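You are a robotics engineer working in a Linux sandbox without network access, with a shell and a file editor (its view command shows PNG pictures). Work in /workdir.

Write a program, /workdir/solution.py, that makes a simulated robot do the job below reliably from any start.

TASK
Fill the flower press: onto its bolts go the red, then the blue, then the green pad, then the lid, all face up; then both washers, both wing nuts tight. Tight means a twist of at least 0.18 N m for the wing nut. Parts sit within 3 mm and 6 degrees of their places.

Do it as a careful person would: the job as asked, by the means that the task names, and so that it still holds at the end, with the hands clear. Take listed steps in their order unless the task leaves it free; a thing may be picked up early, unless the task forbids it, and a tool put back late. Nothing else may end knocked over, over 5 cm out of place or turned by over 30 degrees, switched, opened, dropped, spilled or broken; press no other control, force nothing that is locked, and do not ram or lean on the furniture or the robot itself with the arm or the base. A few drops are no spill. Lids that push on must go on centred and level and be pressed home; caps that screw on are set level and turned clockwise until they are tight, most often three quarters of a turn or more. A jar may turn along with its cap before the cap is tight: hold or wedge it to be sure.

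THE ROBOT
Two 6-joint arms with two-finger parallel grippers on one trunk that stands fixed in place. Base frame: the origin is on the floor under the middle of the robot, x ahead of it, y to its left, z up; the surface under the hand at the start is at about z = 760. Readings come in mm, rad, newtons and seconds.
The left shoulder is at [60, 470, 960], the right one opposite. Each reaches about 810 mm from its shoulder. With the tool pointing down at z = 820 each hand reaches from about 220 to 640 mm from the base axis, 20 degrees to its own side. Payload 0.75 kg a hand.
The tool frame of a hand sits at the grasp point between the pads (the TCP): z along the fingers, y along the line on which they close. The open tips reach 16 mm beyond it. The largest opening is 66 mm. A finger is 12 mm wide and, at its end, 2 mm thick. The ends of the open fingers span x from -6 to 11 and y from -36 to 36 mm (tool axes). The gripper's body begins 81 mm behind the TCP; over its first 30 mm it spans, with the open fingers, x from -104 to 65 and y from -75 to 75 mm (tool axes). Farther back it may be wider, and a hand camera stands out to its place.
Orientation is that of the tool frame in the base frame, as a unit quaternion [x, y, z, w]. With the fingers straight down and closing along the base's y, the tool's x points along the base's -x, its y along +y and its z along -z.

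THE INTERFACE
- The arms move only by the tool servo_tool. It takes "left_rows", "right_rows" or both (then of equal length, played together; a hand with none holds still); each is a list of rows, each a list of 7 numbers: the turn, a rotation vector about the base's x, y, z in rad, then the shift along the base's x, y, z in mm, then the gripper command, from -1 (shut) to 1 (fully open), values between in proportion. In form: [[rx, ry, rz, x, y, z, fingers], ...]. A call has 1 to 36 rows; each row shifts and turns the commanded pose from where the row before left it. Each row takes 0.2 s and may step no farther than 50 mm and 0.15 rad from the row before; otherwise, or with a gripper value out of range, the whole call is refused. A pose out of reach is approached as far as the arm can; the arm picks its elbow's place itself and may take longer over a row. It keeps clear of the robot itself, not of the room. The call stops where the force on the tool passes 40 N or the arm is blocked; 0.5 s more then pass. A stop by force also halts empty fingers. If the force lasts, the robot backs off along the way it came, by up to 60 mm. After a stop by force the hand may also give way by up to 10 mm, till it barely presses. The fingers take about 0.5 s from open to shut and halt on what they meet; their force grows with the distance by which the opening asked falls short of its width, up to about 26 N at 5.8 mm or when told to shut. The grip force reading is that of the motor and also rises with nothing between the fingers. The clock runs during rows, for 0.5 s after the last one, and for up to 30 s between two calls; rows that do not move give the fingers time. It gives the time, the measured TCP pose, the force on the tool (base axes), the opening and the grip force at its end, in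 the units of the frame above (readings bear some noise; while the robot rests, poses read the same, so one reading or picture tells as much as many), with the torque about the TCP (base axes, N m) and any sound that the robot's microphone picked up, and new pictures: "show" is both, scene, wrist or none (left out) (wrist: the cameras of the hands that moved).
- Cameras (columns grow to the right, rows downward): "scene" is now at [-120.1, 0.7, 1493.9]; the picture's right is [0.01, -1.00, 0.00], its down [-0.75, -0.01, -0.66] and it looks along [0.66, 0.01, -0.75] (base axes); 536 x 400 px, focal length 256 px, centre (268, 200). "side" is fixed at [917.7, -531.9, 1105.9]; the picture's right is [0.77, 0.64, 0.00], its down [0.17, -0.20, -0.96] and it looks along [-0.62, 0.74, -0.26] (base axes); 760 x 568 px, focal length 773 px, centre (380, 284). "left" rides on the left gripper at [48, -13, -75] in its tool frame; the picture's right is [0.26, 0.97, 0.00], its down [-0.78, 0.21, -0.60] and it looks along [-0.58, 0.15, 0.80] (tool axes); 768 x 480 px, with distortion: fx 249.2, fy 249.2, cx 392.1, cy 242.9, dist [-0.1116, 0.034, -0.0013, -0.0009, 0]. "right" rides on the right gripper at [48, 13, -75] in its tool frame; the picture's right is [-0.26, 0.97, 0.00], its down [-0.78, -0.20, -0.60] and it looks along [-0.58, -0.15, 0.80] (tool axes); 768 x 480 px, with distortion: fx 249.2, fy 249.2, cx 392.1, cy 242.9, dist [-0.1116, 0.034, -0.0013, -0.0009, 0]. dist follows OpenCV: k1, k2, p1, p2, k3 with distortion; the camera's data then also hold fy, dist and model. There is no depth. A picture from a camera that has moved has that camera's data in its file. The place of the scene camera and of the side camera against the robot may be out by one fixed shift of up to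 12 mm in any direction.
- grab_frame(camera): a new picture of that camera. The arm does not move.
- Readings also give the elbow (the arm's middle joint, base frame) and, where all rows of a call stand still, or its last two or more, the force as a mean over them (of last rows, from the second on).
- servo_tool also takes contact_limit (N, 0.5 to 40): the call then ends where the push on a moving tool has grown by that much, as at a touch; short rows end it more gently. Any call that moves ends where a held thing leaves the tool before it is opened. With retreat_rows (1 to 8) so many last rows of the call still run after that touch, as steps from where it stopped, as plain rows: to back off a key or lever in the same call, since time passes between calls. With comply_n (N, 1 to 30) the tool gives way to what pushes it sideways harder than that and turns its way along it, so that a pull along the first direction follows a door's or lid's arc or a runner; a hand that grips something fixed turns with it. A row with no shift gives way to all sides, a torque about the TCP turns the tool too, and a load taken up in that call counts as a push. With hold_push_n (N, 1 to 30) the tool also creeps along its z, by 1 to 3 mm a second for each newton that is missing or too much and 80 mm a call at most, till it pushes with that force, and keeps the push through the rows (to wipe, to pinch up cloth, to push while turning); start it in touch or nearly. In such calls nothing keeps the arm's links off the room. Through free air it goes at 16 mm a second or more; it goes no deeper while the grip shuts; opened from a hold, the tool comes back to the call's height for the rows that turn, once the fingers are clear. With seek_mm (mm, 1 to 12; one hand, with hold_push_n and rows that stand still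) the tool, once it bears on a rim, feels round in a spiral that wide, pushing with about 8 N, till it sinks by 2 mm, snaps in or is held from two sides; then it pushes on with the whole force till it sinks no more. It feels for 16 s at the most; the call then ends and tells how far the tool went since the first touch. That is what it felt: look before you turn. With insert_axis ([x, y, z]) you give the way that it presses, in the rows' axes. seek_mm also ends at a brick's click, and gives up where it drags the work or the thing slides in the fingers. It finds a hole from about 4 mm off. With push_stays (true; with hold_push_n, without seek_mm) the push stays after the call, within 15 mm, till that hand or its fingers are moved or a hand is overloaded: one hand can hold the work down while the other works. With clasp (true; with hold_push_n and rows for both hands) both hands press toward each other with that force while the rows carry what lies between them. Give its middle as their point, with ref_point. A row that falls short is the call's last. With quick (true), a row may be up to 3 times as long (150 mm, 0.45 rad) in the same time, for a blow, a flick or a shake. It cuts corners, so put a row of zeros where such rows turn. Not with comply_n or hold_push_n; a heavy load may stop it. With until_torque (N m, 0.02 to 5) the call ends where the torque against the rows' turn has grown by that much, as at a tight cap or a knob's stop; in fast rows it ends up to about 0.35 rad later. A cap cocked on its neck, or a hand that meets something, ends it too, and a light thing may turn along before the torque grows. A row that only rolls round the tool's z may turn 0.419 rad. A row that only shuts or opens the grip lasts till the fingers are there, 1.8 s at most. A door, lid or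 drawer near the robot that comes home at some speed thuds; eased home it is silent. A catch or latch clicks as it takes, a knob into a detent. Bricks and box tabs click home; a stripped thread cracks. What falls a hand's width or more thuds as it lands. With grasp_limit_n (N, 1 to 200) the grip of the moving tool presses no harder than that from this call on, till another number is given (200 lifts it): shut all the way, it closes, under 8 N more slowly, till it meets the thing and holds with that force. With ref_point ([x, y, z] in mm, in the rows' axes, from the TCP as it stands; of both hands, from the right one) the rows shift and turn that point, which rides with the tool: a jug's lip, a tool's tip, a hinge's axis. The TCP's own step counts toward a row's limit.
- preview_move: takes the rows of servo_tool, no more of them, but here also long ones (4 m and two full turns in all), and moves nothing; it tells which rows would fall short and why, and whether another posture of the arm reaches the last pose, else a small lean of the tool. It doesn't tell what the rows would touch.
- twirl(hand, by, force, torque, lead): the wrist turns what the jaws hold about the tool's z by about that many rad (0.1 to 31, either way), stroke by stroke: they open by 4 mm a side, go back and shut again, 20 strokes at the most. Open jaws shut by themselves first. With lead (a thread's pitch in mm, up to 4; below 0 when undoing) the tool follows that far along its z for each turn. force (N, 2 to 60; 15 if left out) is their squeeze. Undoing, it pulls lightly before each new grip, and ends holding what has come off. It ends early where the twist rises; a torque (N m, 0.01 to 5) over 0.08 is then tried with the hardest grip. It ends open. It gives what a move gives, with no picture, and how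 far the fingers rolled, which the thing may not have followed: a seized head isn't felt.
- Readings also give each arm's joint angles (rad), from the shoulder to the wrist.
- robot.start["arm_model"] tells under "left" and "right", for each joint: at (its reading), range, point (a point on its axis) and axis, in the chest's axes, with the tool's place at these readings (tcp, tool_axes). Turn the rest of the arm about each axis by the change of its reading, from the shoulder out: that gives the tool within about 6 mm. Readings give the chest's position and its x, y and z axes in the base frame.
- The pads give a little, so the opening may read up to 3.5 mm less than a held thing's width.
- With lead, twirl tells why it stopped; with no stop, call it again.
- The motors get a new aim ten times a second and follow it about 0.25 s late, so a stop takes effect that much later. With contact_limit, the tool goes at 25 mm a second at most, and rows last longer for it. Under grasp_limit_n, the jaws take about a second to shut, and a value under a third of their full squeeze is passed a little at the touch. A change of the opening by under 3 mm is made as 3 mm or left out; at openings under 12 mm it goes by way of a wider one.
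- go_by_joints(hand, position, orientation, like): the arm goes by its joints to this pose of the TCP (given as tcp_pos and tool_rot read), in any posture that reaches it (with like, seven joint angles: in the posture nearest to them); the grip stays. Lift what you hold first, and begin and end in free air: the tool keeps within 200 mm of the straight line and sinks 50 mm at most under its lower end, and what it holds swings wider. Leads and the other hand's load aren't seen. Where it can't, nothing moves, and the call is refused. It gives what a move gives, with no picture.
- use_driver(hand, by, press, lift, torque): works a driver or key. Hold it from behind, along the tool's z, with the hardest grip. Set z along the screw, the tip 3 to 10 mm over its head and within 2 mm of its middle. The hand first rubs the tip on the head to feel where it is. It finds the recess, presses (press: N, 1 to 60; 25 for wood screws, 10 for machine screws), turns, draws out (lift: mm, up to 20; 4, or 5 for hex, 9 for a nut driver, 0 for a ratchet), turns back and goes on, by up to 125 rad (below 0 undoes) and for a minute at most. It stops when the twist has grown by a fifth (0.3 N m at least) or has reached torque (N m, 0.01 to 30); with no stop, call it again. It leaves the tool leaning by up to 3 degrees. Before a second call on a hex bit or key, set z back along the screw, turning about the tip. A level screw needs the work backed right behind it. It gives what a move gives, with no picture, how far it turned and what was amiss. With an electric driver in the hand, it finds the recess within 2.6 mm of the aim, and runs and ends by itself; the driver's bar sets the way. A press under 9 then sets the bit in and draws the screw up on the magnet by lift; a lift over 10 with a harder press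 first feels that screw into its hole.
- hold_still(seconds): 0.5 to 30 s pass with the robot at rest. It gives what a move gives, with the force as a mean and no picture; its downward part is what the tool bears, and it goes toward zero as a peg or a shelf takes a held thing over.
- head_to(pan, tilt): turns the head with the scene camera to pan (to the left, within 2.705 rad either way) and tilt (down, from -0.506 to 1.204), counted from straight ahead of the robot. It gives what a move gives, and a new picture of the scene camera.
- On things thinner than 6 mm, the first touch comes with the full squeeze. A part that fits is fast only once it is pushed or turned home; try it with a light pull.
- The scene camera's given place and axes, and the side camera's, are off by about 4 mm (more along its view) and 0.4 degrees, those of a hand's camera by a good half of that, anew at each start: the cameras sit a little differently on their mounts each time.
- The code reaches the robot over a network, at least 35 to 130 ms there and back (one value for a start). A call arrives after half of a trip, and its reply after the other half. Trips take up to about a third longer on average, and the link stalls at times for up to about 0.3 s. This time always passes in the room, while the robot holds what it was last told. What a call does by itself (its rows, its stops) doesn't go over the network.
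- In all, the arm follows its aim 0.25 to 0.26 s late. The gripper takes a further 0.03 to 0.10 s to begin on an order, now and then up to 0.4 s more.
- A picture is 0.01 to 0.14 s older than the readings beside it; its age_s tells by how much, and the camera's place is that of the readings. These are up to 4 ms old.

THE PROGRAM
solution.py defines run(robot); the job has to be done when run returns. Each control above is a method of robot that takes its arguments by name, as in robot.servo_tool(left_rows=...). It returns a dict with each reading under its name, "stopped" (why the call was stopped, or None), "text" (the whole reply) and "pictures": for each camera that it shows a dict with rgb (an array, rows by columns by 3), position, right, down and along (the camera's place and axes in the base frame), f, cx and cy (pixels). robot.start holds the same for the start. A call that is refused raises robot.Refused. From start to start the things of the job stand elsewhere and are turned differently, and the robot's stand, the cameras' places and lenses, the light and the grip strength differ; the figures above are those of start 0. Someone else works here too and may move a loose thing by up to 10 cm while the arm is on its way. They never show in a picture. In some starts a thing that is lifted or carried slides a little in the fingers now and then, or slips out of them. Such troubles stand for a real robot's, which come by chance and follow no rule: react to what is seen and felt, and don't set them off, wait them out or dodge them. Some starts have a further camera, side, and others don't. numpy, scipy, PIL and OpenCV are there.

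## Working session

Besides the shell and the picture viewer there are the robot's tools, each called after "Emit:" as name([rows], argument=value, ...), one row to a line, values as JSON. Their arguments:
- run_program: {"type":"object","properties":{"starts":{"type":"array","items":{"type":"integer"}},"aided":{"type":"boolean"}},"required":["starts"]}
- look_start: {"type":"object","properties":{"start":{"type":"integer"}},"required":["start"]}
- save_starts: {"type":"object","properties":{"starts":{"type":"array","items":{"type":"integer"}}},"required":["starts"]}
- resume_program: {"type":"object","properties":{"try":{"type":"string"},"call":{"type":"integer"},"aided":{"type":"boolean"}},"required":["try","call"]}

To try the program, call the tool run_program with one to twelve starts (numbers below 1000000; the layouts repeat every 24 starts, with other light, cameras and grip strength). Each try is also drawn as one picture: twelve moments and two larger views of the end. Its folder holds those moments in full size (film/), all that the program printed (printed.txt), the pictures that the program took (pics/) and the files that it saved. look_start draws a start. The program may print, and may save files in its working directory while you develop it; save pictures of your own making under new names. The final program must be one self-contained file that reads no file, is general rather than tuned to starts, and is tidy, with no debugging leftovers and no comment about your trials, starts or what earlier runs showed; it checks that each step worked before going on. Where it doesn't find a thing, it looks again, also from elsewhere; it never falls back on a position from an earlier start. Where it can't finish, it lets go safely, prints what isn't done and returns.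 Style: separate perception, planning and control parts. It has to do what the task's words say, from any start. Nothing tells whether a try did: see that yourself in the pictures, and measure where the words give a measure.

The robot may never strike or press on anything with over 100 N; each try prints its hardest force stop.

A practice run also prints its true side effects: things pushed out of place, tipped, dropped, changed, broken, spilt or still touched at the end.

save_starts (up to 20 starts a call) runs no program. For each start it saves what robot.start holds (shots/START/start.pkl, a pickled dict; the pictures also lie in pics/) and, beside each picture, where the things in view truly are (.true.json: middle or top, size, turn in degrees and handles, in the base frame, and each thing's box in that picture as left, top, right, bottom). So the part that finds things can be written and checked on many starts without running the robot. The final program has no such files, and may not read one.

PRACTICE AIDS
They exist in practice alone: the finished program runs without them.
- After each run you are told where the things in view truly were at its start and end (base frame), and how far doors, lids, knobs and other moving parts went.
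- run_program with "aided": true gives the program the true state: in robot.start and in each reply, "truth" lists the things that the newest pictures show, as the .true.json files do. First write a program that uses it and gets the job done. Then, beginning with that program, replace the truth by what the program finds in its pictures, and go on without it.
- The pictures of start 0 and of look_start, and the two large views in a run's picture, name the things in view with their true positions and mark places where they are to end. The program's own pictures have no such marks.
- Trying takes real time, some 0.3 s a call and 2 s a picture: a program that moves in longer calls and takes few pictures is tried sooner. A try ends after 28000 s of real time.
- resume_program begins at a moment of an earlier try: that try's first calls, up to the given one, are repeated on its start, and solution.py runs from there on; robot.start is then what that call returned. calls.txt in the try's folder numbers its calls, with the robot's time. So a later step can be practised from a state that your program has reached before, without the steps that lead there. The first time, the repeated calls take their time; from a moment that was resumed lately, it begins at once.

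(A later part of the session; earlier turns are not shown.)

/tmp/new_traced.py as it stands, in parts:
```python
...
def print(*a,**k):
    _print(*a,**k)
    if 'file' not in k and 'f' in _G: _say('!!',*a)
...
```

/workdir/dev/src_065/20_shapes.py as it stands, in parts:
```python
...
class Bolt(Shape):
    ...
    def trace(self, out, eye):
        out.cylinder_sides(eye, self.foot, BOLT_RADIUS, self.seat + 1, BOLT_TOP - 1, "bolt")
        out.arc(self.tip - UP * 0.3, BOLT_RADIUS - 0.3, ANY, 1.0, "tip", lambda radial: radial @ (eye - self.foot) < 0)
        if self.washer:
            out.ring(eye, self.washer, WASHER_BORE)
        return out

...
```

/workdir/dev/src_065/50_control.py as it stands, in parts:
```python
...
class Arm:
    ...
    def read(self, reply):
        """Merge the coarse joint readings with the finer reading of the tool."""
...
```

```bash
cd /workdir; cat src/40_scene.py; grep -h "held_pose.*True" runs/0[456]*/trace.txt | awk '{$1="";$2="";print}' | head -120 | tail -70
```

```text
# ======================================================================================
# Perception 4: finding the parts and keeping track of them
# ======================================================================================

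AREA_LOW, AREA_CELLS, AREA_CELL = np.array([190.0, -480.0]), (200, 320), 3.0
AREA = np.dstack([*np.meshgrid(*(low + AREA_CELL * np.arange(n) for low, n in zip(AREA_LOW, AREA_CELLS)), indexing="ij"),
                  np.full(AREA_CELLS, TABLE_Z)])
VIEW_PLAY = spread(0.6, 0.6, 0.004, 0.004)      # how well two views agree once the arms' errors are known

Match = namedtuple("Match", "support pose covariance")
NO_MATCH = Match(0.0, None, None)


def area_cells(points):
    index = ((points[:, :2] - AREA_LOW) / AREA_CELL).round().astype(int)
    return tuple(np.clip(index, 0, np.array(AREA_CELLS) - 1).T)


def gaps_to(points, obstacles):
    """About how far each point is from the nearest of the (shape, pose) pairs."""
    return np.min([shape.gap(apply(invert(T), points)) for shape, T in obstacles], 0)


def convincing(view, shape, sighting, blockers):
    """Polished steel mirrors its surroundings, so its colour proves nothing."""
    return (sighting.support > shape.least_support and sighting.amount > shape.least_amount
            and (shape.colour in (None, "steel") or view.colour_share(shape, sighting.pose, blockers, unseen=1) > 0.4))


class Scene:
    """The parts and the table. A part has no pose while it is lost, carried or built into the press."""

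    def __init__(self, kinematics, cameras):
        self.estimator = Estimator(kinematics, cameras)
        self.press, self.lid = Part("press", Press()), Part("lid", Slab("wood"))
        self.pads = [Part(colour + " pad", Slab(colour)) for colour in ("red", "blue", "green")]
        self.washers = [Part("washer", Washer()) for _ in SIDES]
        self.nuts = [Part("wing nut", Nut()) for _ in SIDES]
        self.rack = None
        self.bare_votes, self.table = np.zeros(AREA_CELLS), np.ones(AREA_CELLS, bool)

    def forget(self):
        for part in self.known():
            part.lose(None)
        self.rack, self.bare_votes[:], self.table[:] = None, 0, True
        self.estimator.forget_arms()

    def known(self, but=None):
        parts = self.press, self.lid, *self.pads, *self.washers, *self.nuts
        return [part for part in parts if part.pose is not None and part is not but]

    def things(self, but=None):
        return [(part.shape, part.pose) for part in self.known(but)]

    def obstacles(self, but=None):
        return self.things(but) + [(Stand(), np.eye(4))] + [(Rack(), self.rack)] * (self.rack is not None)

    def blockers(self, view, but=None):
        return self.things(but) + view.in_the_way

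    # ---- The table

    def _area_plan(self, view, z, but=None):
        """Colours of the work area at the heights z, and which cells the view shows well and clear of known parts."""
        rgb, shown = view.plan(AREA_LOW, AREA_CELLS, AREA_CELL, z)
        shown &= flat_distance(AREA, view.eye) < 1.3 * (view.eye[2] - z)
        rays = (AREA + np.multiply.outer(z - TABLE_Z, UP))[shown] - view.eye
        shown[shown] = view.sees(view.eye + rays * (1 - 6 / rays[:, 2:]), self.blockers(view, but))
        return view.balanced(rgb), shown

    def note_table(self, view):
        rgb, shown = self._area_plan(view, TABLE_Z)
        bare = (rgb.min(2) > 0.55) & (rgb.min(2) > 0.8 * rgb.max(2))
        self.bare_votes += shown * np.where(bare, 1.0, -1.5)

    def distance_to_things(self, but=None):
        return gaps_to(AREA.reshape(-1, 3) + UP * 5, self.obstacles(but)).reshape(AREA_CELLS)

    def _floor_heights(self):
        """For each cell of the area: the height of the table, or of the press or the rack on it."""
        heights, points = np.full(AREA_CELLS, TABLE_Z), AREA.reshape(-1, 3) + UP * 3
        for solid, T in ((Rack.solids[0], self.rack), (self.press.shape.stack, self.press.pose)):
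            if T is not None:
                heights[gaps_to(points, [(solid, T)]).reshape(AREA_CELLS) < 0] = TABLE_Z + solid.depth[2]
        return heights

    def map_table(self, views):
        """Find the part of the table top that holds nothing but the things of the job."""
        for view in views:
            self.note_table(view)
        plain = ndimage.binary_opening((self.bare_votes > 0) | (self.distance_to_things() < 16), iterations=2)
        regions, _ = ndimage.label(plain)
        self.table = regions == regions[area_cells(self.press.middle[None])]

    def on_table(self, points):
        return self.table[area_cells(points)]

    def surface_under(self, point):
        """Height of the surface at a point, and whether a small part there might lean on something."""
        column = np.append(point[:2], 0) + np.outer(np.arange(TABLE_Z + 0.5, TABLE_Z + BOLT_TOP), UP)
        gaps = gaps_to(column, [(shape, T) for shape, T in self.obstacles() if not shape.small])
        z = np.max(column[gaps < 0, 2] + 0.5, initial=TABLE_Z)
        return z, bool((gaps[column[:, 2] > z + 3] < np.minimum(column[column[:, 2] > z + 3, 2] - z - 1, 12)).any())

    def spot_under(self, point):
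        """Where to look for what has been let go of at a point."""
        return np.append(point[:2], self.surface_under(point)[0] + 7)

    # ---- Finding a part

    def _spots(self, views, part):
        """Places whose colour or contrast suits the part, the likeliest first."""
        shape, small = part.shape, part.shape.small
        z = self._floor_heights() + 7 if small else np.full(AREA_CELLS, TABLE_Z + shape.height + 6)
        total, count = np.zeros(AREA_CELLS), np.zeros(AREA_CELLS)
        for view in views:
            rgb, shown = self._area_plan(view, z, part)
            mass = likeness(shape.colour, rgb)
            if shape.colour == "steel":
                coarse = np.clip(rgb * 180, 0, 255).astype(np.uint8)
                around = cv2.medianBlur(coarse, 21).astype(float)
                mass *= ramp(np.abs(coarse - around).max(2) / (around.max(2) + 40), 0.04, 0.14)
            total += mass * shown
            count += shown
        mass, cells = total / (count + 0.1), shape.size / AREA_CELL
        if shape.colour == "wood":
            mass = ndimage.grey_opening(mass, 5)
        merit = near = ndimage.gaussian_filter(mass, 0.17 * cells)
        peaks = (near == ndimage.maximum_filter(near, int(0.6 * cells))) & (near > 0.1)
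        if small:
            ring = (circle(16)[:, :2] * 0.75 * cells).round().astype(int)
            merit = near / (0.12 + np.sort([np.roll(near, step, (0, 1)) for step in ring], 0)[-4:].mean(0))
        merit = merit * (0.2 + ndimage.binary_erosion(ndimage.binary_fill_holes(self.table), iterations=6))
        return np.column_stack([AREA[peaks][:, :2], z[peaks]])[np.argsort(-merit[peaks])]

    def _bolt_near(self, point):
        bolts = self.press.shape.bolts.values() if self.press.pose is not None else ()
        return next((bolt for bolt in bolts if flat_distance(apply(self.press.pose, bolt.foot), point) < 14), None)

    def _guesses(self, view, part, point, radius):
        """Poses, each with its covariance, in which the part might lie near the point."""
        shape = part.shape
        if part is self.press:
            floors, play = [TABLE_Z], 0
        elif self.rack is None:
            floors, play = [RACK_Z], 0
        elif isinstance(shape, Slab):
            floors, play = [TABLE_Z + 2, RACK_Z, RACK_Z + 12], spread(2, 6, 0.12, 0)
        elif bolt := self._bolt_near(point):
            floors, play = TABLE_Z + np.linspace(bolt.seat, BOLT_TOP - 2, 3), spread(0, 1.5, 0.03, 0)
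        else:
            floors, play = [self.surface_under(point)[0]], 0
        return [(T, shape.freedom(T) + play) for z in floors for T in match_poses(
            view, shape, [shifted(T, np.append(point[:2], z)) for T in shape.rests()], radius, 3 + 3 * (part in self.nuts))]

    def _leaning_guesses(self, views, part, point, radius):
        """The same for a part that leans on something."""
        shape = part.shape
        if isinstance(shape, Slab):
            return [(T, spread(2.5, 3, 0.08, 0.04)) for T in tumbled_poses(views, shape, point, self.on_table)]
        z, uneven = self.surface_under(point)
        if not (shape.small and uneven):
            return []
        starts = [shifted(T, np.append(point[:2], z + 1.5)) for T in shape.rests() + shape.leans()]
        return [(T, shape.freedom(T) + spread(0, 2, 0.15, 0))
                for view in views[:2] for T in match_poses(view, shape, starts, radius, 5)]

    def _views_of(self, views, part, points):
        """The views that show most of these points, the nearest first."""
        showing = [view for view in views if view.sees(points, self.blockers(view, part)).mean() > 0.45
                   and np.linalg.norm(points.mean(0) - view.eye) < 380]
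        return sorted(showing, key=lambda view: np.linalg.norm(points.mean(0) - view.eye) / view.sees(points).mean() ** 2)

    def _match(self, views, part, T, covariance):
        """Fit one pose to several views."""
        supports = []
        for view in views:
            blockers = self.blockers(view, part)
            sighting = best_sighting(view, part.shape, [T], covariance + VIEW_PLAY, blockers)
            if convincing(view, part.shape, sighting, blockers):
                rows, values = sighting.equations()
                S = rows @ (covariance + VIEW_PLAY) @ rows.T + np.eye(6)
                gain = np.linalg.solve(S, rows @ covariance).T
                T = nudged(T, gain @ (values + rows @ step_between(T, view.pose @ sighting.in_camera)))
                covariance = covariance - gain @ S @ gain.T
                supports.append(sighting.support)
            elif not supports:
                break
            else:
                supports.append(min(sighting.support, 0.8 * part.shape.least_support))
        return Match(sum(supports) / (len(views) + 0.2), T, covariance)

    def _is_another(self, part, point):
        """Does a known part of the same colour lie at this point?"""
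        return any(other.shape.colour == part.shape.colour and flat_distance(other.middle, point) < min(0.6 * part.shape.size, 35)
                   for other in self.known(part))

    def _has_room(self, part, T):
        """Could the part be at T, given the other things?"""
        core = apply(T, part.shape.face * [1, 1, 0] + UP * part.shape.height / 2)
        return (not self._is_another(part, apply(T, part.shape.middle)) and core[:, 2].min() > TABLE_Z - 6
                and np.median(gaps_to(core, self.obstacles(part))) > 0)

    def _face_checked(self, views, slab, T):
        """The pose T or, if the print shows that the other side is the top, the one turned over."""
        votes = []
        for candidate in (T, slab.shape.turned_over(T)):
            shares = [view.print_share(slab.shape, candidate, self.blockers(view, slab)) for view in views]
            votes.append((max((share for share in shares if share is not None), default=slab.shape.least_print), candidate))
        return max(votes, key=lambda vote: vote[0])[1]

    def _best_match(self, views, part, point, radius, belief=()):
        """Look for the part near a point, also starting from the (pose, covariance) pairs in `belief`."""
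        shape, is_slab = part.shape, isinstance(part.shape, Slab)
        views = self._views_of(views, part, point + circle(12) * min(0.5 * shape.size, 50))[:4]

        def better(best, views, guesses):
            matches = (self._match(views, part, *guess) for guess in guesses)
            return max([best] + [match for match in matches if self._has_room(part, match.pose)], key=lambda match: match.support)

        best = better(NO_MATCH, views, belief)
        orders = [views[first:] + views[:first] for first in range(len(views))]
        for tries, order in enumerate(orders):
            if best.support < shape.sure_support - 0.04 * tries:
                best = better(best, order, self._guesses(order[0], part, point, radius))
        if best.support < shape.sure_support - 0.06:
            guesses = self._leaning_guesses(views, part, point, radius)
            for order in orders:
                best = better(best, order, guesses)
        return best._replace(pose=self._face_checked(views, part, best.pose)) if is_slab and best.support else best

    def _accept(self, part, match, enough):
        if match.support > enough:
            self.estimator.put(part, match.pose, match.covariance + spread(0.8, 0, 0, 0.004))
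        part.sure = match.support > enough
        return part.sure

    def identify(self, views, part, point):
        """Look for the part near a point in close views. If they show only a doubtful match, returns where that is."""
        shape, belief = part.shape, []
        if part.pose is not None:
            belief = [(part.pose, self.estimator.cov[part.slot, part.slot] + shape.freedom(part.pose))]
        part.lose(point)
        match = self._best_match(views, part, point, 10 + 0.4 * shape.size, belief)
        doubtful = not self._accept(part, match, shape.fair_support) and match.support > 0.9 * shape.least_support
        return apply(match.pose, shape.middle) if doubtful else None

    def search(self, views, part):
        """Look for the part all over the views. Unless it is found beyond doubt, returns the likeliest spots."""
        spots = []
        for spot in [spot for spot in self._spots(views, part) if not self._is_another(part, spot)][:5]:
            match = self._best_match(views, part, spot, 0.45 * part.shape.size)
            if self._accept(part, match, part.shape.sure_support):
                return []
            if match.support > part.shape.least_support + 0.04:
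                spots.append((match.support, apply(match.pose, part.shape.middle)))
            else:
                spots.append((0, spot))
        return [spot for _, spot in sorted(spots, key=lambda entry: -entry[0])]

    # ---- Tracking in the newest view

    def _follow(self, view, part, shape, play):
        blockers = self.blockers(view, part)
        if view.expected_edges(shape, part.pose, blockers).weight.sum() < shape.least_amount:
            return None
        doubt = self.estimator.doubt(part.pose[:3, 3], part) + spread(play, play / 2, play / 200, play / 100)
        guesses, sideways = [part.pose], np.sqrt(doubt[0, 0] + doubt[1, 1])
        vague = sideways > 2.5 and shape.colour
        if vague:
            turns = np.arange(-4, 5) * 5 / max(shape.size, 60)
            guesses += match_poses(view, shape, [nudged(part.pose, np.eye(6)[5] * a) for a in turns], 4 * sideways, 2)
        sighting = best_sighting(view, shape, guesses, doubt, blockers)
        if vague and sighting.support < shape.sure_support - 0.04:
            return None
        return sighting if convincing(view, shape, sighting, blockers) else None

    def track(self, view, part):
        """Refine the part's pose; False if the view doesn't show it there."""
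        sighting = self._follow(view, part, part.shape, 1.0)
        layered = part is self.press and part.shape.height > BASE_HEIGHT
        return bool(sighting) and self.estimator.absorb(part, sighting, 0.8 if layered else 0.08)

    def track_bolt(self, view, bolt):
        """From afar, or where its edges are faint, a bolt's glints pass for edges."""
        sighting = self._follow(view, self.press, bolt, 0.5)
        distance = np.linalg.norm(apply(self.press.pose, bolt.tip) - view.eye)
        return bool(sighting) and self.estimator.absorb(
            self.press, sighting, 0.15 + max(ramp(distance, 130, 180), ramp(sighting.support, 0.6, 0.48)))

    def held_pose(self, view, shape, expected):
        """The pose of a held part in the tool's frame, or None, and whether it has slid from the expected one."""
        own = View(view.raw, view.camera, None, None)
        own.pose, own.clear = view.camera.mount, view.clear
        firm = best_sighting(own, shape, [expected], np.diag([0.8, 0.25, 0.6, 0.02, 0.03, 0.03]) ** 2)
        if firm.support < shape.least_support + 0.2:
            pitch = 8 / shape.size
            starts = [nudged(expected, np.array([x, 0, z, 0, angle, 0]))
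                      for x, z, angle in itertools.product((-4, 0, 4), (0, 3), (-2 * pitch, -pitch, 0, pitch, 2 * pitch))]
            loose = best_sighting(own, shape, starts, np.diag([3, 0.4, 2, 0.06, pitch, 0.06]) ** 2)
            if loose.support > max(firm.support + 0.12, 0.8 * shape.least_support):
                return loose.pose, True
        return (firm.pose if firm.support > 0.8 * shape.least_support else None), False

    # ---- The first look around, while the arms' errors are still unknown

    def _discover(self, view, part):
        shape, blockers = part.shape, self.blockers(view, part)
        for spot in self._spots([view], part)[:2]:
            for T, freedom in self._guesses(view, part, spot, 80):
                if view.colour_share(shape, T, blockers, unseen=0) < 0.4 or view.sees(apply(T, shape.face), blockers).mean() < 0.7:
                    continue
                sighting = best_sighting(view, shape, [T], self.estimator.doubt(T[:3, 3]) + freedom, blockers)
                if sighting.support > 0.58 and sighting.support_of("hole", "bolt") > 0.5:
                    found = level_pose(*sighting.pose[:2, 3], T[2, 3], yaw_of(sighting.pose))
                    self.estimator.put(part, found, spread(50, 0.2, 0.002, 0.3))
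                    if self.estimator.absorb(part, sighting):
                        return
                    part.pose = None

    def study(self, view):
        """Learn the arm's errors from the pads and the press in a view. Until the rack is placed, add new ones."""
        self.estimator.begin(view)
        marks = *self.pads, self.press
        known = [part for part in marks if part.pose is not None and np.linalg.norm(part.middle - view.eye) < 330]
        amounts = {part: view.expected_edges(part.shape, part.pose).weight.sum() for part in known}
        view.agreements = [self.track(view, part) for part in sorted(known, key=amounts.get, reverse=True) if amounts[part] > 90]
        for part in marks:
            if part.pose is None and self.rack is None:
                self._discover(view, part)
        return view

    def _pads_on(self, rack):
        return [pad for pad in self.pads if pad.pose is not None and flat_distance(apply(rack, Rack.places), pad.middle).min() < 8
                and abs(wrap(yaw_of(pad.pose) - yaw_of(rack), np.pi)) < 3 * DEG]

    def _place_rack(self, views):
        """Under as many pads as can be; where that leaves a choice, its edges decide."""
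        options = [level_pose(*apply(pad.pose, -place)[:2], TABLE_Z, yaw_of(pad.pose))
                   for pad in self.pads if pad.pose is not None for place in Rack.places]
        most = max(len(self._pads_on(T)) for T in options)
        self.rack = max((T for T in options if len(self._pads_on(T)) == most), key=lambda T: sum(
            sighting.support * sighting.amount
            for sighting in (Sighting(view, Rack(), T, T, spread(2, 0.5, 0.004, 0.01), self.blockers(view)) for view in views)))

    def restudy(self, views):
        """Go over the views afresh, now that the arms' errors are about known, with the press and the pads on the rack
        as marks of known height. Returns whether the views of each arm mostly agree."""
        for view in views:
            self.estimator.begin(view)
        self._place_rack(views[::3])
        self.estimator.doubt_arms()
        for side in SIDES:
            self.estimator.absorb_fingers([view for view in views if view.side == side])
        marks = *self._pads_on(self.rack), self.press
        for part in self.known():
            if part in marks:
                z = TABLE_Z if part is self.press else RACK_Z
                self.estimator.put(part, level_pose(*part.pose[:2, 3], z, yaw_of(part.pose)), spread(20, 0.15, 0.002, 0.1))
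                part.sure = True
            else:
                part.lose(part.middle)
        for view in views:
            self.study(view)
        self.estimator.anchor(self.press)
        for view in views:
            self.estimator.begin(view)
        self._place_rack(views[::3])
        return all(np.mean([False] + [agrees for view in views if view.side == side for agrees in view.agreements]) > 0.55
                   for side in SIDES)
  held_pose -> [ 8.9 0.1 -0.15 -1.78 -7.59 0.2 ] True
  held_pose -> [ 0.66 0.15 8.54 -0.04 0.17 0.03] True
  held_pose -> [-0.76 -0.01 6.69 -0.12 -0.28 -0.49] True
  held_pose -> [ 1.39 -0.06 8.77 0.83 -0.03 -0.25] True
  held_pose -> [ 0.05 -0.12 6.29 0.57 -0.31 -0.33] True
  held_pose -> [ 0.27 -0.17 6.49 0.83 0.18 -0.36] True
  held_pose -> [ 2.76 -0.12 8.67 -0.18 -1.26 -0.05] True
  held_pose -> [ -0.19 0.19 2.1 -1.67 4.27 -10.75] True
  held_pose -> [ 1.51 -0.21 4.22 1.05 -0.21 -0.41] True
  held_pose -> [ 0.67 -0.04 0.11 -0.29 1.18 8.83] True
  held_pose -> [ 0.34 -0.17 0.02 0.31 2.78 9.3 ] True
  held_pose -> [ 0.37 0.02 6.48 0.24 0.28 -0.36] True
  held_pose -> [ 0.28 -0.03 5.75 0.24 0.61 -0.01] True
  held_pose -> [ 4.05 -0.05 7.65 0.63 5.84 -0.36] True
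  held_pose -> [ 1.54 -0.08 7.74 0.41 2.19 0.13] True
  held_pose -> [ 0.71 0.02 2.37 0.03 2.55 -0.05] True
  held_pose -> [-1.37 -0.29 2.38 -4.48 43.01 0.94] True
  held_pose -> [ 0.61 0.07 2.17 -0.58 28.95 -1.14] True
  held_pose -> [ 0.78 0.14 1.84 0.28 2.91 -0.05] True
  held_pose -> [ 0.64 0.15 5.14 0.61 -0.24 -0.06] True
  held_pose -> [1.79 0.03 3.48 0.46 2.72 0.2 ] True
  held_pose -> [ 1.35 -0.07 4.79 0.34 3.11 0. ] True
  held_pose -> [ 1.92 -0.08 4.1 0.62 2.8 -0.1 ] True
  held_pose -> [ 0.47 0.12 -2. 0.45 -0.72 -8.4 ] True
  held_pose -> [-2.65 -0.02 3.07 -3.97 17.94 -4.95] True
  held_pose -> [-0.93 -0.12 -0.32 -0.26 -4.44 0.07] True
  held_pose -> [-0.29 -0.03 -0.19 0.2 -5.45 -0.07] True
  held_pose -> [ 1.47 0.12 11.99 0.02 0.05 -0.27] True
  held_pose -> [-0.32 0.22 0.28 -0.15 -0.64 -9.84] True
```

```bash
cd /workdir; grep -n -B22 -A12 "sticks on" runs/065_start224/trace.txt | cut -c1-170; echo ======; grep -n -B90 -A40 "won't go over" runs/065_start341/trace.txt | grep -v "_follow\|print_share" | cut -c1-150
```

```text
35-      [-0.39 -0.17 -0.32 -0.63  1.17  1.39] [ 0.55  0.48 -2.71]
36-  81   194 == put the red pad on cpu 72
37-  81   194 pick left red pad (338.3 -55.7 773.1 y88.3 t0.2) stacking_grips c0.7 lean 15/15 goal (501.9 51.1 773.9 y87.7 t0.0)
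38-  87   230  _follow -> red pad Slab 0.90 n194 d[ 0.12 -0.16  0.03 -0.22  0.22 -0.05]
39-  90   233  _follow -> red pad Slab 0.87 n198 d[ 0.16  0.13  0.03 -0.08  0.28  0.03]
40-  93   238  _lower_around -> miss [-0.22 -0.13  0.16  0.19 -0.2  -0.11]
41-  94   240  shut_on -> True 48.8
42-  98   248 held_pose -> [ 0.28 -0.06 -0.22  0.48  0.   -0.13] False
43-  98   248 _follow -> press Press 0.77 n95 d[-0.2  -1.07 -0.58 -0.3  -0.34  0.05]
44-  98   248 _follow -> press Bolt 0.86 n39 d[-0.13  0.23 -0.04  0.01  0.1   0.06]
45-  98   248 _follow -> press Bolt 0.66 n29 d[-0.08 -0.11  0.16 -0.05 -0.09 -0.04]
46- 101   254 held_pose -> [ 0.28 -0.02 -0.06  0.29 -0.02 -0.06] False
47- 101   254 _follow -> press Press 0.75 n123 d[ 0.38  0.5  -0.08  0.16  0.24 -0.44]
48- 101   254 _follow -> press Bolt 0.77 n51 d[ 0.29  0.15 -0.03  0.2  -0.12 -0.11]
49- 101   254 _follow -> press Bolt 0.84 n35 d[-0.04  0.08 -0.1   0.02  0.02 -0.03]
50- 106   267 _touch_down -> landing [ 0.38  0.29 -0.1 ] miss [ 1.26 -1.59  8.92 -0.54 -0.89 -0.02]
51- 108   268 held_pose -> [ 0.27 -0.07 -0.22  0.44  0.01 -0.11] False
52- 108   268 _depths_on -> [7.79 9.19]
53- 108   268 _depths_on -> [7.79 9.19]
54- 111   271 held_pose -> [ 0.25 -0.06 -0.05  0.45  0.03 -0.12] False
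55- 111   271 _depths_on -> [16.26 18.49]
56- 111   271 _sinks_on -> True
57: 114   278 !! Setback in 'put the red pad on': the red pad sticks on the bolts
58- 117   287 let_go (337.6 -56.6 774.2 y88.3 t0.1)
59- 121   296 inspect red pad [337.58 -56.56 790.  ]
60- 130   312  print_share -> red 0.67
61- 130   312  print_share -> red 0.67
62- 130   312  print_share -> red 0.67
63- 130   312  _accept -> red pad True 0.83 (337.6 -56.3 773.5 y88.3 t0.2)
64- 130   312 pick left red pad (337.6 -56.3 773.5 y88.3 t0.2) stacking_grips c1.4 lean 15/15 goal (501.7 51.0 773.9 y87.6 t0.1)
65- 135   329  _follow -> red pad Slab 0.89 n188 d[ 0.18  0.05 -0.11  0.03  0.15 -0.05]
66- 138   332  _follow -> red pad Slab 0.84 n198 d[-0.24 -0.09  0.12  0.03  0.26 -0.  ]
67- 146   344  _lower_around -> miss [ 0.29 -0.1  -0.71  0.2  -0.38 -0.05]
68- 147   346  shut_on -> True 48.8
69- 151   354 held_pose -> [ 0.01 -0.04 -0.47  0.19 -0.02 -0.25] False
======
39-      [-0.04 -0.18  0.03  0.08  1.03  3.07] [ 2.42  0.63 -1.59]
40-  89   231 == put the red pad on cpu 92
41-  89   231 pick left red pad (328.1 -36.5 773.0 y88.7 t0.1) stacking_grips c1.0 lean 15/15 goal (521.5 56.4 773.7 y95.2 t0.1)
44- 100   261  _lower_around -> miss [ 0.63  0.6   0.53  0.08 -0.25  0.  ]
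45- 101   263  shut_on -> True 48.8
46- 105   272 held_pose -> [ 1.92 -0.08  4.1   0.62  2.8  -0.1 ] True
50- 108   278 held_pose -> [-0.66  0.    0.24 -0.49  0.06  0.21] False
54- 112   291 _touch_down -> landing [-0.41  0.03 -0.1 ] miss [ 0.76 -0.17 -1.75 -0.15 -0.11  0.12]
55- 114   292 held_pose -> [ 0.34 -0.04  2.7  -0.4   2.87  0.33] False
56- 114   292 _depths_on -> [-2.76  4.84]
57- 114   292 _depths_on -> [-2.76  4.84]
58- 115   294 best -> [ 0.64  0.   -0.64]
59- 119   302 _touch_down -> landing [-0.16 -0.29  0.07] miss [-0.02  0.58  0.29 -0.13  0.35 -0.03]
60- 121   303 held_pose -> [ 0.02  0.07  0.05 -0.13  0.12  0.01] False
61- 121   303 _depths_on -> [-1.33 -0.75]
62- 121   303 _depths_on -> [-1.33 -0.75]
63- 122   305 best -> [-1.28  0.64  0.32]
64- 129   317 _touch_down -> landing [-0.12  0.4  -0.08] miss [-0.47  0.39  0.39 -0.24 -0.08  0.02]
65- 131   318 held_pose -> [ 0.03  0.04  0.09 -0.19  0.27  0.02] False
66- 131   318 _depths_on -> [-1.39 -0.38]
67- 131   318 _depths_on -> [-1.39 -0.38]
68- 132   320 best -> [-0.96 -1.28  0.32]
69- 135   326 _touch_down -> landing [ 0.29 -0.25  0.13] miss [-1.06  1.11  0.1   0.14  0.06 -0.07]
70- 137   327 held_pose -> [ 0.02  0.04  0.15 -0.06  0.32 -0.01] False
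71- 137   327 _depths_on -> [-1.07 -1.33]
72- 137   327 _depths_on -> [-1.07 -1.33]
73- 142   335 held_pose -> [ 0.03  0.01  0.05 -0.01  0.34 -0.03] False
77- 145   342 held_pose -> [ 0.04  0.01 -0.05  0.15  0.45 -0.08] False
81- 145   342 best -> [ 0.96  0.96 -0.64]
82- 157   365 _touch_down -> landing [ 0.34 -0.3   0.03] miss [-1.03  0.61 -0.35  0.13  0.69  0.01]
83- 159   366 held_pose -> [ 0.08  0.03  0.09 -0.08  0.81 -0.05] False
84- 159   366 _depths_on -> [-1.99 -1.18]
85- 159   366 _depths_on -> [-1.99 -1.18]
86- 160   368 best -> [-2.24 -0.32  0.32]
87- 167   380 _touch_down -> landing [-0.07 -0.01  0.12] miss [ 0.16 -0.36  0.52 -0.46  0.08 -0.01]
88- 169   381 held_pose -> [ 0.12  0.05  0.16 -0.2   1.   -0.01] False
89- 169   381 _depths_on -> [-1.5   0.11]
90- 169   381 _depths_on -> [-1.5   0.11]
91- 170   383 best -> [0.32 2.24 0.  ]
92- 173   389 _touch_down -> landing [-0.63  0.4   0.04] miss [ 0.32 -0.42  0.64 -0.36 -0.16 -0.03]
93- 175   390 held_pose -> [ 0.15  0.04  0.1   0.08  1.23 -0.11] False
94- 175   390 _depths_on -> [-1.54  0.08]
95- 175   390 _depths_on -> [-1.54  0.08]
96- 176   393 best -> [ 1.6  -1.92  0.  ]
97- 178   398 _touch_down -> landing [-0.23  0.31 -0.01] miss [-0.59  0.34  0.04 -0.23 -0.16 -0.11]
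98- 180   399 held_pose -> [ 0.1   0.05  0.08  0.02  0.88 -0.09] False
99- 180   399 _depths_on -> [-1.34 -1.5 ]
100- 180   399 _depths_on -> [-1.34 -1.5 ]
101- 185   408 held_pose -> [ 0.09  0.06  0.05 -0.15  0.87 -0.05] False
105- 188   415 held_pose -> [ 0.09  0.01  0.09  0.23  0.88 -0.17] False
109- 188   415 best -> [ 1.6   1.6  -0.32]
110- 197   433 _touch_down -> landing [-0.34  1.03 -0.1 ] miss [ 0.61 -1.31  0.82 -0.14 -0.44  0.04]
111- 199   434 held_pose -> [ 0.11  0.05  0.11 -0.16  1.03 -0.09] False
112- 199   434 _depths_on -> [-0.99  0.06]
113- 199   434 _depths_on -> [-0.99  0.06]
114- 200   436 best -> [-0.64 -2.88  0.  ]
115- 203   442 _touch_down -> landing [-0.13  0.38 -0.14] miss [ 0.1   0.22  0.51 -0.1  -0.17  0.29]
116- 205   443 held_pose -> [ 0.09  0.03  0.11  0.01  0.83 -0.1 ] False
117- 205   443 _depths_on -> [-0.99 -0.98]
118- 205   443 _depths_on -> [-0.99 -0.98]
119- 206   446 best -> [ 2.88  0.32 -0.32]
120- 213   458 _touch_down -> landing [-0.61  0.66 -0.04] miss [ 1.59 -1.13  0.83 -0.47 -0.35  0.15]
121- 215   459 held_pose -> [ 0.1   0.04  0.03  0.11  0.97 -0.18] False
122- 215   459 _depths_on -> [-1.38  0.07]
123- 215   459 _depths_on -> [-1.38  0.07]
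124- 216   461 best -> [-2.24  0.96  0.32]
125- 219   467 _touch_down -> landing [ 0.1  -0.62  0.11] miss [ 0.9   0.29  1.11 -0.34 -0.44  0.05]
126- 221   468 held_pose -> [ 0.16  0.07  0.14 -0.06  1.43 -0.13] False
127- 221   468 _depths_on -> [-1.13  0.57]
128- 221   468 _depths_on -> [-1.13  0.57]
129: 222   471 !! Setback in 'put the red pad on': the red pad won't go over the bolt
130- 225   479 let_go (327.2 -36.9 774.2 y88.4 t0.2)
131- 229   488 inspect red pad [327.2  -36.91 790.  ]
135- 238   504  _accept -> red pad True 0.78 (326.9 -36.8 774.0 y88.3 t0.4)
136- 238   504 pick left red pad (326.9 -36.8 774.0 y88.3 t0.4) stacking_grips c1.7 lean 15/15 goal (521.1 55.7 773.7 y95.0 t0.1)
139- 249   528  _lower_around -> miss [ 0.05  0.05  0.45  0.51  0.25 -0.05]
140- 250   530  shut_on -> True 48.8
141- 254   538 held_pose -> [ 0.   -0.05  0.04 -0.85 -0.39  0.39] False
145- 257   545 held_pose -> [ 0.06 -0.06 -0.   -0.29 -0.14  0.22] False
149- 261   557 _touch_down -> landing [0.25 0.04 0.14] miss [-0.34  0.01 -0.4  -0.13  0.07 -0.04]
150- 263   558 held_pose -> [ 0.18 -0.02  0.28 -0.33  1.17  0.15] False
151- 263   558 _depths_on -> [-1.82  1.96]
152- 263   558 _depths_on -> [-1.82  1.96]
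153- 264   561 best -> [ 0.  -1.6  0. ]
154- 267   567 _touch_down -> landing [-0.38  0.48 -0.04] miss [-0.02 -0.53 -0.4  -0.26 -0.15 -0.05]
155- 269   568 held_pose -> [ 0.19 -0.02  0.32 -0.47  0.86  0.18] False
156- 269   568 _depths_on -> [-1.21 -1.32]
157- 269   568 _depths_on -> [-1.21 -1.32]
158- 270   570 best -> [-0.32  1.6   0.  ]
159- 273   576 _touch_down -> landing [-0.16  0.04  0.07] miss [ 0.79 -0.9   0.93 -0.38 -0.48 -0.07]
160- 275   578 held_pose -> [ 0.17 -0.02  0.17 -0.31  0.98  0.13] False
161- 275   578 _depths_on -> [-1.2  -0.27]
162- 275   578 _depths_on -> [-1.2  -0.27]
163- 276   580 best -> [ 2.24 -0.32  0.  ]
164- 281   589 _touch_down -> landing [ 0.15  0.03 -0.11] miss [ 0.67 -0.62 -0.52 -0.11 -0.23  0.24]
165- 283   590 held_pose -> [ 0.2  -0.04  0.24 -0.28  1.14  0.14] False
166- 283   590 _depths_on -> [-2.26 -1.58]
167- 283   590 _depths_on -> [-2.26 -1.58]
168- 288   600 held_pose -> [ 0.19 -0.07  0.14 -0.16  1.15  0.11] False
```

```bash
cd /workdir; sed -n 22,52p runs/065_start341/trace.txt | cut -c1-150; sed -n 72,81p runs/065_start341/trace.txt | cut -c1-150;  sed -n 141,149p runs/065_start341/trace.txt | cut -c1-150; sed -n 168,230p runs/065_start341/trace.txt | cut -c1-150; ls runs/065_start341/pics | grep png | sed -n 45,75p | tr '\n' ' '
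```

```text
  80   190   _accept -> lid False 0.69 (406.6 -38.0 773.2 y88.5 t1.1)
  80   190  inspect lid [190. 300. 778.]
  89   231   _accept -> lid False 0.00 None
  89   231  _accept -> washer True 0.80 (522.6 196.2 760.0 y0.0 t0.0)
  89   231  _accept -> washer True 0.73 (402.2 -182.4 760.0 y-0.0 t0.0)
  89   231  _accept -> wing nut True 0.54 (588.8 244.8 766.6 y141.0 t89.9)
  89   231  _accept -> wing nut True 0.56 (496.5 -136.9 760.0 y165.8 t0.1)
  89   231 survey -> 
      press (521.5 56.4 759.7 y95.2 t0.1) True
      red pad (328.1 -36.5 773.0 y88.7 t0.1) True
      blue pad (411.0 175.8 773.2 y88.7 t0.2) True
      green pad (333.1 177.6 773.0 y88.6 t0.2) True
      washer (522.6 196.2 760.0 y0.0 t0.0) True
      washer (402.2 -182.4 760.0 y-0.0 t0.0) True
      wing nut (588.8 244.8 766.6 y141.0 t89.9) True
      wing nut (496.5 -136.9 760.0 y165.8 t0.1) True
      [ 0.31 -0.   -0.34 -1.26  0.35  0.52] [-2.48 -0.61 -2.37]
      [-0.04 -0.18  0.03  0.08  1.03  3.07] [ 2.42  0.63 -1.59]
  89   231 == put the red pad on cpu 92
  89   231 pick left red pad (328.1 -36.5 773.0 y88.7 t0.1) stacking_grips c1.0 lean 15/15 goal (521.5 56.4 773.7 y95.2 t0.1)
  94   253  _follow -> red pad Slab 0.83 n179 d[0.15 0.05 0.32 0.04 0.07 0.04]
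  97   256  _follow -> red pad Slab 0.78 n181 d[ 0.27  0.16 -0.12 -0.05  0.09  0.02]
 100   261  _lower_around -> miss [ 0.63  0.6   0.53  0.08 -0.25  0.  ]
 101   263  shut_on -> True 48.8
 105   272 held_pose -> [ 1.92 -0.08  4.1   0.62  2.8  -0.1 ] True
 105   272 _follow -> press Press 0.77 n97 d[-0.52 -1.34 -1.41 -0.32 -0.4   0.07]
 105   272 _follow -> press Bolt 0.79 n45 d[-0.17  0.05 -0.03  0.01  0.02  0.07]
 105   272 _follow -> press Bolt 0.83 n26 d[-0.12 -0.09  0.15 -0.04 -0.09 -0.06]
 108   278 held_pose -> [-0.66  0.    0.24 -0.49  0.06  0.21] False
 108   278 _follow -> press Press 0.71 n121 d[ 1.18 -0.11  0.74 -0.37  0.04 -0.56]
 108   278 _follow -> press Bolt 0.73 n51 d[ 0.41  0.13  0.01  0.14 -0.05 -0.17]
 137   327 _depths_on -> [-1.07 -1.33]
 142   335 held_pose -> [ 0.03  0.01  0.05 -0.01  0.34 -0.03] False
 142   335 _follow -> press Press None
 142   335 _follow -> press Bolt None
 142   335 _follow -> press Bolt 0.48 n23 d[ 0.94  0.13 -0.46  0.03  0.07  0.28]
 145   342 held_pose -> [ 0.04  0.01 -0.05  0.15  0.45 -0.08] False
 145   342 _follow -> press Press None
 145   342 _follow -> press Bolt None
 145   342 _follow -> press Bolt 0.69 n33 d[-1.31 -0.49 -0.6   0.03  0.01 -0.39]
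 145   342 best -> [ 0.96  0.96 -0.64]
 254   538 held_pose -> [ 0.   -0.05  0.04 -0.85 -0.39  0.39] False
 254   538 _follow -> press Press None
 254   538 _follow -> press Bolt None
 254   538 _follow -> press Bolt None
 257   545 held_pose -> [ 0.06 -0.06 -0.   -0.29 -0.14  0.22] False
 257   545 _follow -> press Press None
 257   545 _follow -> press Bolt None
 257   545 _follow -> press Bolt 0.63 n35 d[-1.12 -0.65  0.01  0.03 -0.05 -0.34]
 261   557 _touch_down -> landing [0.25 0.04 0.14] miss [-0.34  0.01 -0.4  -0.13  0.07 -0.04]
 288   600 held_pose -> [ 0.19 -0.07  0.14 -0.16  1.15  0.11] False
 288   600 _follow -> press Press None
 288   600 _follow -> press Bolt None
 288   600 _follow -> press Bolt 0.58 n33 d[-1.18 -0.89  0.31  0.01 -0.03 -0.36]
 291   607 held_pose -> [ 0.17 -0.04  0.33 -0.7   1.04  0.28] False
 291   607 _follow -> press Press None
 291   607 _follow -> press Bolt None
 291   607 _follow -> press Bolt None
 291   607 !! Setback in 'put the red pad on': the press is no longer where it was
 294   616 let_go (327.0 -36.7 776.1 y88.3 t0.0)
 298   626 inspect red pad [327.03 -36.65 792.  ]
 307   641  print_share -> red 0.68
 307   641  print_share -> red 0.69
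 307   641  print_share -> red 0.68
 307   641  _accept -> red pad True 0.77 (327.2 -36.3 774.2 y88.3 t0.6)
 307   641 inspect press [520.5   55.22 773.74]
 316   664  _accept -> press True 0.69 (524.6 36.6 759.9 y98.6 t0.1)
 316   664 pick left red pad (327.2 -36.3 774.2 y88.3 t0.6) stacking_grips c1.8 lean 30/30 goal (524.6 36.6 773.9 y98.6 t0.1)
 321   674  _follow -> red pad Slab 0.73 n172 d[-0.39  0.72  0.73  1.02  0.5   0.39]
 324   678  _follow -> red pad Slab 0.73 n199 d[ 0.32 -0.05 -0.75 -0.24  0.75 -0.13]
 327   682  _lower_around -> miss [ 0.1  -0.35 -0.71 -0.5   0.38 -0.11]
 328   685  shut_on -> True 48.8
 332   691 held_pose -> [-0.51 -0.21  1.17 -0.22 -0.62  0.27] False
 332   691 _follow -> press Press None
 332   691 _follow -> press Bolt 0.81 n12 d[ 0.22 -0.04 -0.57 -0.05  0.02 -0.04]
 332   691 _follow -> press Bolt 0.50 n8 d[-0.61 -0.14  0.73 -0.08 -0.03 -0.13]
 335   697 held_pose -> [-0.48 -0.21  1.25 -0.11 -0.57  0.21] False
 335   697 _follow -> press Press 0.75 n90 d[-0.31 -0.46 -0.41  0.06 -0.16  0.12]
 335   697 _follow -> press Bolt 0.81 n56 d[-0.1  -0.19 -0.01  0.03  0.04  0.05]
 335   697 _follow -> press Bolt 0.85 n5 d[-0.05 -0.04  0.09 -0.02 -0.01 -0.03]
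 339   707 _touch_down -> landing [ 0.07  0.33 -0.14] miss [ 1.41 -1.44  8.36 -0.5  -0.67  0.22]
 341   708 held_pose -> [-0.51 -0.21  1.23 -0.1  -0.61  0.23] False
 341   708 _depths_on -> [7.52 8.64]
 341   708 _depths_on -> [7.52 8.64]
 344   713 held_pose -> [-0.63 -0.16  1.62 -0.45 -0.58  0.42] False
 344   713 _depths_on -> [14.23 14.88]
 344   713 _sinks_on -> True
 347   720 let_go (525.3 33.8 778.2 y97.9 t0.4)
 351   726 _follow -> red pad Slab 0.78 n167 d[-0.25  0.    0.89 -0.22  0.37 -0.07]
 351   726 == put the blue pad on cpu 137
 351   726 pick left blue pad (411.0 175.8 773.2 y88.7 t0.2) stacking_grips c0.6 lean 25/25 goal (524.4 36.4 782.9 y-81.4 t0.1)
 355   737  _follow -> blue pad Slab 0.83 n167 d[-0.06  0.6  -0.04 -0.3   0.09  0.1 ]
 358   740  _follow -> blue pad Slab 0.74 n177 d[ 0.1  -0.4  -0.01 -0.02 -0.14  0.07]
 361   745  _lower_around -> miss [ 0.39 -0.33  0.37 -0.25 -0.05  0.08]
 362   752  shut_on -> True 48.8
 367   766 held_pose -> [ 0.49 -0.04 -0.84  0.15  0.53 -0.07] False
 367   766 _follow -> press Press 0.55 n71 d[ 1.09  1.55  2.63  0.07 -0.31 -0.8 ]
 367   766 _follow -> press Bolt 0.66 n48 d[ 0.4  -1.27  0.23 -0.02 -0.28 -0.03]
 367   766 _follow -> press Bolt None
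 370   772 held_pose -> [ 0.48 -0.05 -0.79  0.06  0.55 -0.  ] False
 370   772 _follow -> press Press 0.65 n95 d[-0.21 -2.57 -0.86 -0.26  0.17 -0.68]
 370   772 _follow -> press Bolt 0.66 n34 d[-0.13 -0.64 -0.04 -0.01  0.02  0.06]
 370   772 _follow -> press Bolt 0.61 n27 d[-0.67 -0.4   0.06 -0.01 -0.01 -0.29]
 373   784 _touch_down -> landing [-0.07  0.28  0.24] miss [ 2.04 -1.13  9.04 -0.81 -0.21  0.13]
 375   785 held_pose -> [ 0.43 -0.03 -0.8   0.17  0.45 -0.05] False
 375   785 _depths_on -> [8.01 9.87]
 375   785 _depths_on -> [8.01 9.87]
 378   789 held_pose -> [ 0.46 -0.04 -0.81  0.17  0.45 -0.04] False
 378   789 _depths_on -> [14.69 16.65]
 378   789 _sinks_on -> True
 379   793 let_go (523.3 36.3 787.5 y-81.6 t0.7)
 383   799 _follow -> blue pad Slab 0.77 n164 d[ 0.6  -2.22 -1.58  0.34  0.15 -0.  ]
 383   799 == put the green pad on cpu 142
1099_left.png 109_left.png 1111_left.png 1123_left.png 1131_left.png 113_left.png 1143_left.png 1152_left.png 1160_left.png 1168_left.png 1177_left.png 1185_left.png 1199_left.png 119_left.png 1216_left.png 122_left.png 1234_right.png 1239_left.png 1242_left.png 1245_left.png 1251_left.png 1254_left.png 1257_left.png 1262_left.png 1265_left.png 1278_left.png 1282_left.png 1285_left.png 1288_left.png 131_left.png 135_left.png 
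```

```bash
cd /workdir; cat > /tmp/seen.py <<'E'
import glob,re,collections
C=collections.Counter()
for f in sorted(glob.glob('runs/0[456]*/trace.txt')):
    L=open(f).read().split('\n'); groups=[]
    for i,l in enumerate(L):
        if 'held_pose' in l and i+1<len(L) and '_follow -> press Press' in L[i+1]:
            g=[]
            for m in L[i+1:i+6]:
                if '_follow -> press' in m: g.append(m)
                elif 'REJECTED' in m: g[-1]+=' None'
                else: break
            groups.append((i,g))
    for k in range(0,len(groups)-1):
        (i,a),(j,b)=groups[k],groups[k+1]
        if j-i>7: continue
        key=tuple(''.join('-' if 'None' in m else 'x' for m in g) for g in (a,b))
        C[key]+=1
        if key[1][0]=='-' and 'x' in key[1]:
            nxt=[m for m in L[j:j+200] if '_sinks_on -> True' in m or 'Setback' in m or '_turn ->' in m or '_touch_down' in m]
            n=next((n for n,m in enumerate(nxt) if '_touch_down' not in m),-1)
            print(f.split('/')[1],L[j][:5],key,n,nxt[n][11:80] if nxt else '')
print(C.most_common())
E
python3 /tmp/seen.py
```

```text
053_start204   99  ('xxx', '-xx') 3 _sinks_on -> True
053_start252   90  ('xxx', '-xx') 3 _sinks_on -> True
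055_start216  296  ('xx', '-x') 4 _sinks_on -> True
059_start224  264  ('-xx', '-xx') 1 _sinks_on -> True
065_start341  145  ('--x', '--x') 8 !! Setback in 'put the red pad on': the red pad won't go over the bol
065_start341  188  ('--x', '--x') 4 !! Setback in 'put the red pad on': the red pad won't go over the bol
065_start341  257  ('---', '--x') 4 !! Setback in 'put the red pad on': the press is no longer where it w
065_start348  103  ('xxx', '-xx') 5 _sinks_on -> True
065_start348  141  ('xxx', '-xx') 1 _sinks_on -> True
065_start366  320  ('xx', '-x') 1 _sinks_on -> True
[(('xx', 'xx'), 232), (('xxx', 'xxx'), 216), (('x-x', 'xxx'), 11), (('xx-', 'xxx'), 7), (('xx', 'x-'), 4), (('xxx', '-xx'), 4), (('xxx', 'x-x'), 3), (('--x', 'xxx'), 2), (('-x', 'xx'), 2), (('xx', '-x'), 2), (('--x', '--x'), 2), (('x-', 'x-'), 1), (('-xx', '---'), 1), (('-x-', 'xxx'), 1), (('x-', 'xx'), 1), (('-xx', '-xx'), 1), (('x--', 'xxx'), 1), (('---', '--x'), 1), (('--x', '---'), 1), (('-xx', 'xxx'), 1), (('xxx', '---'), 1), (('xx-', 'xx-'), 1)]
```

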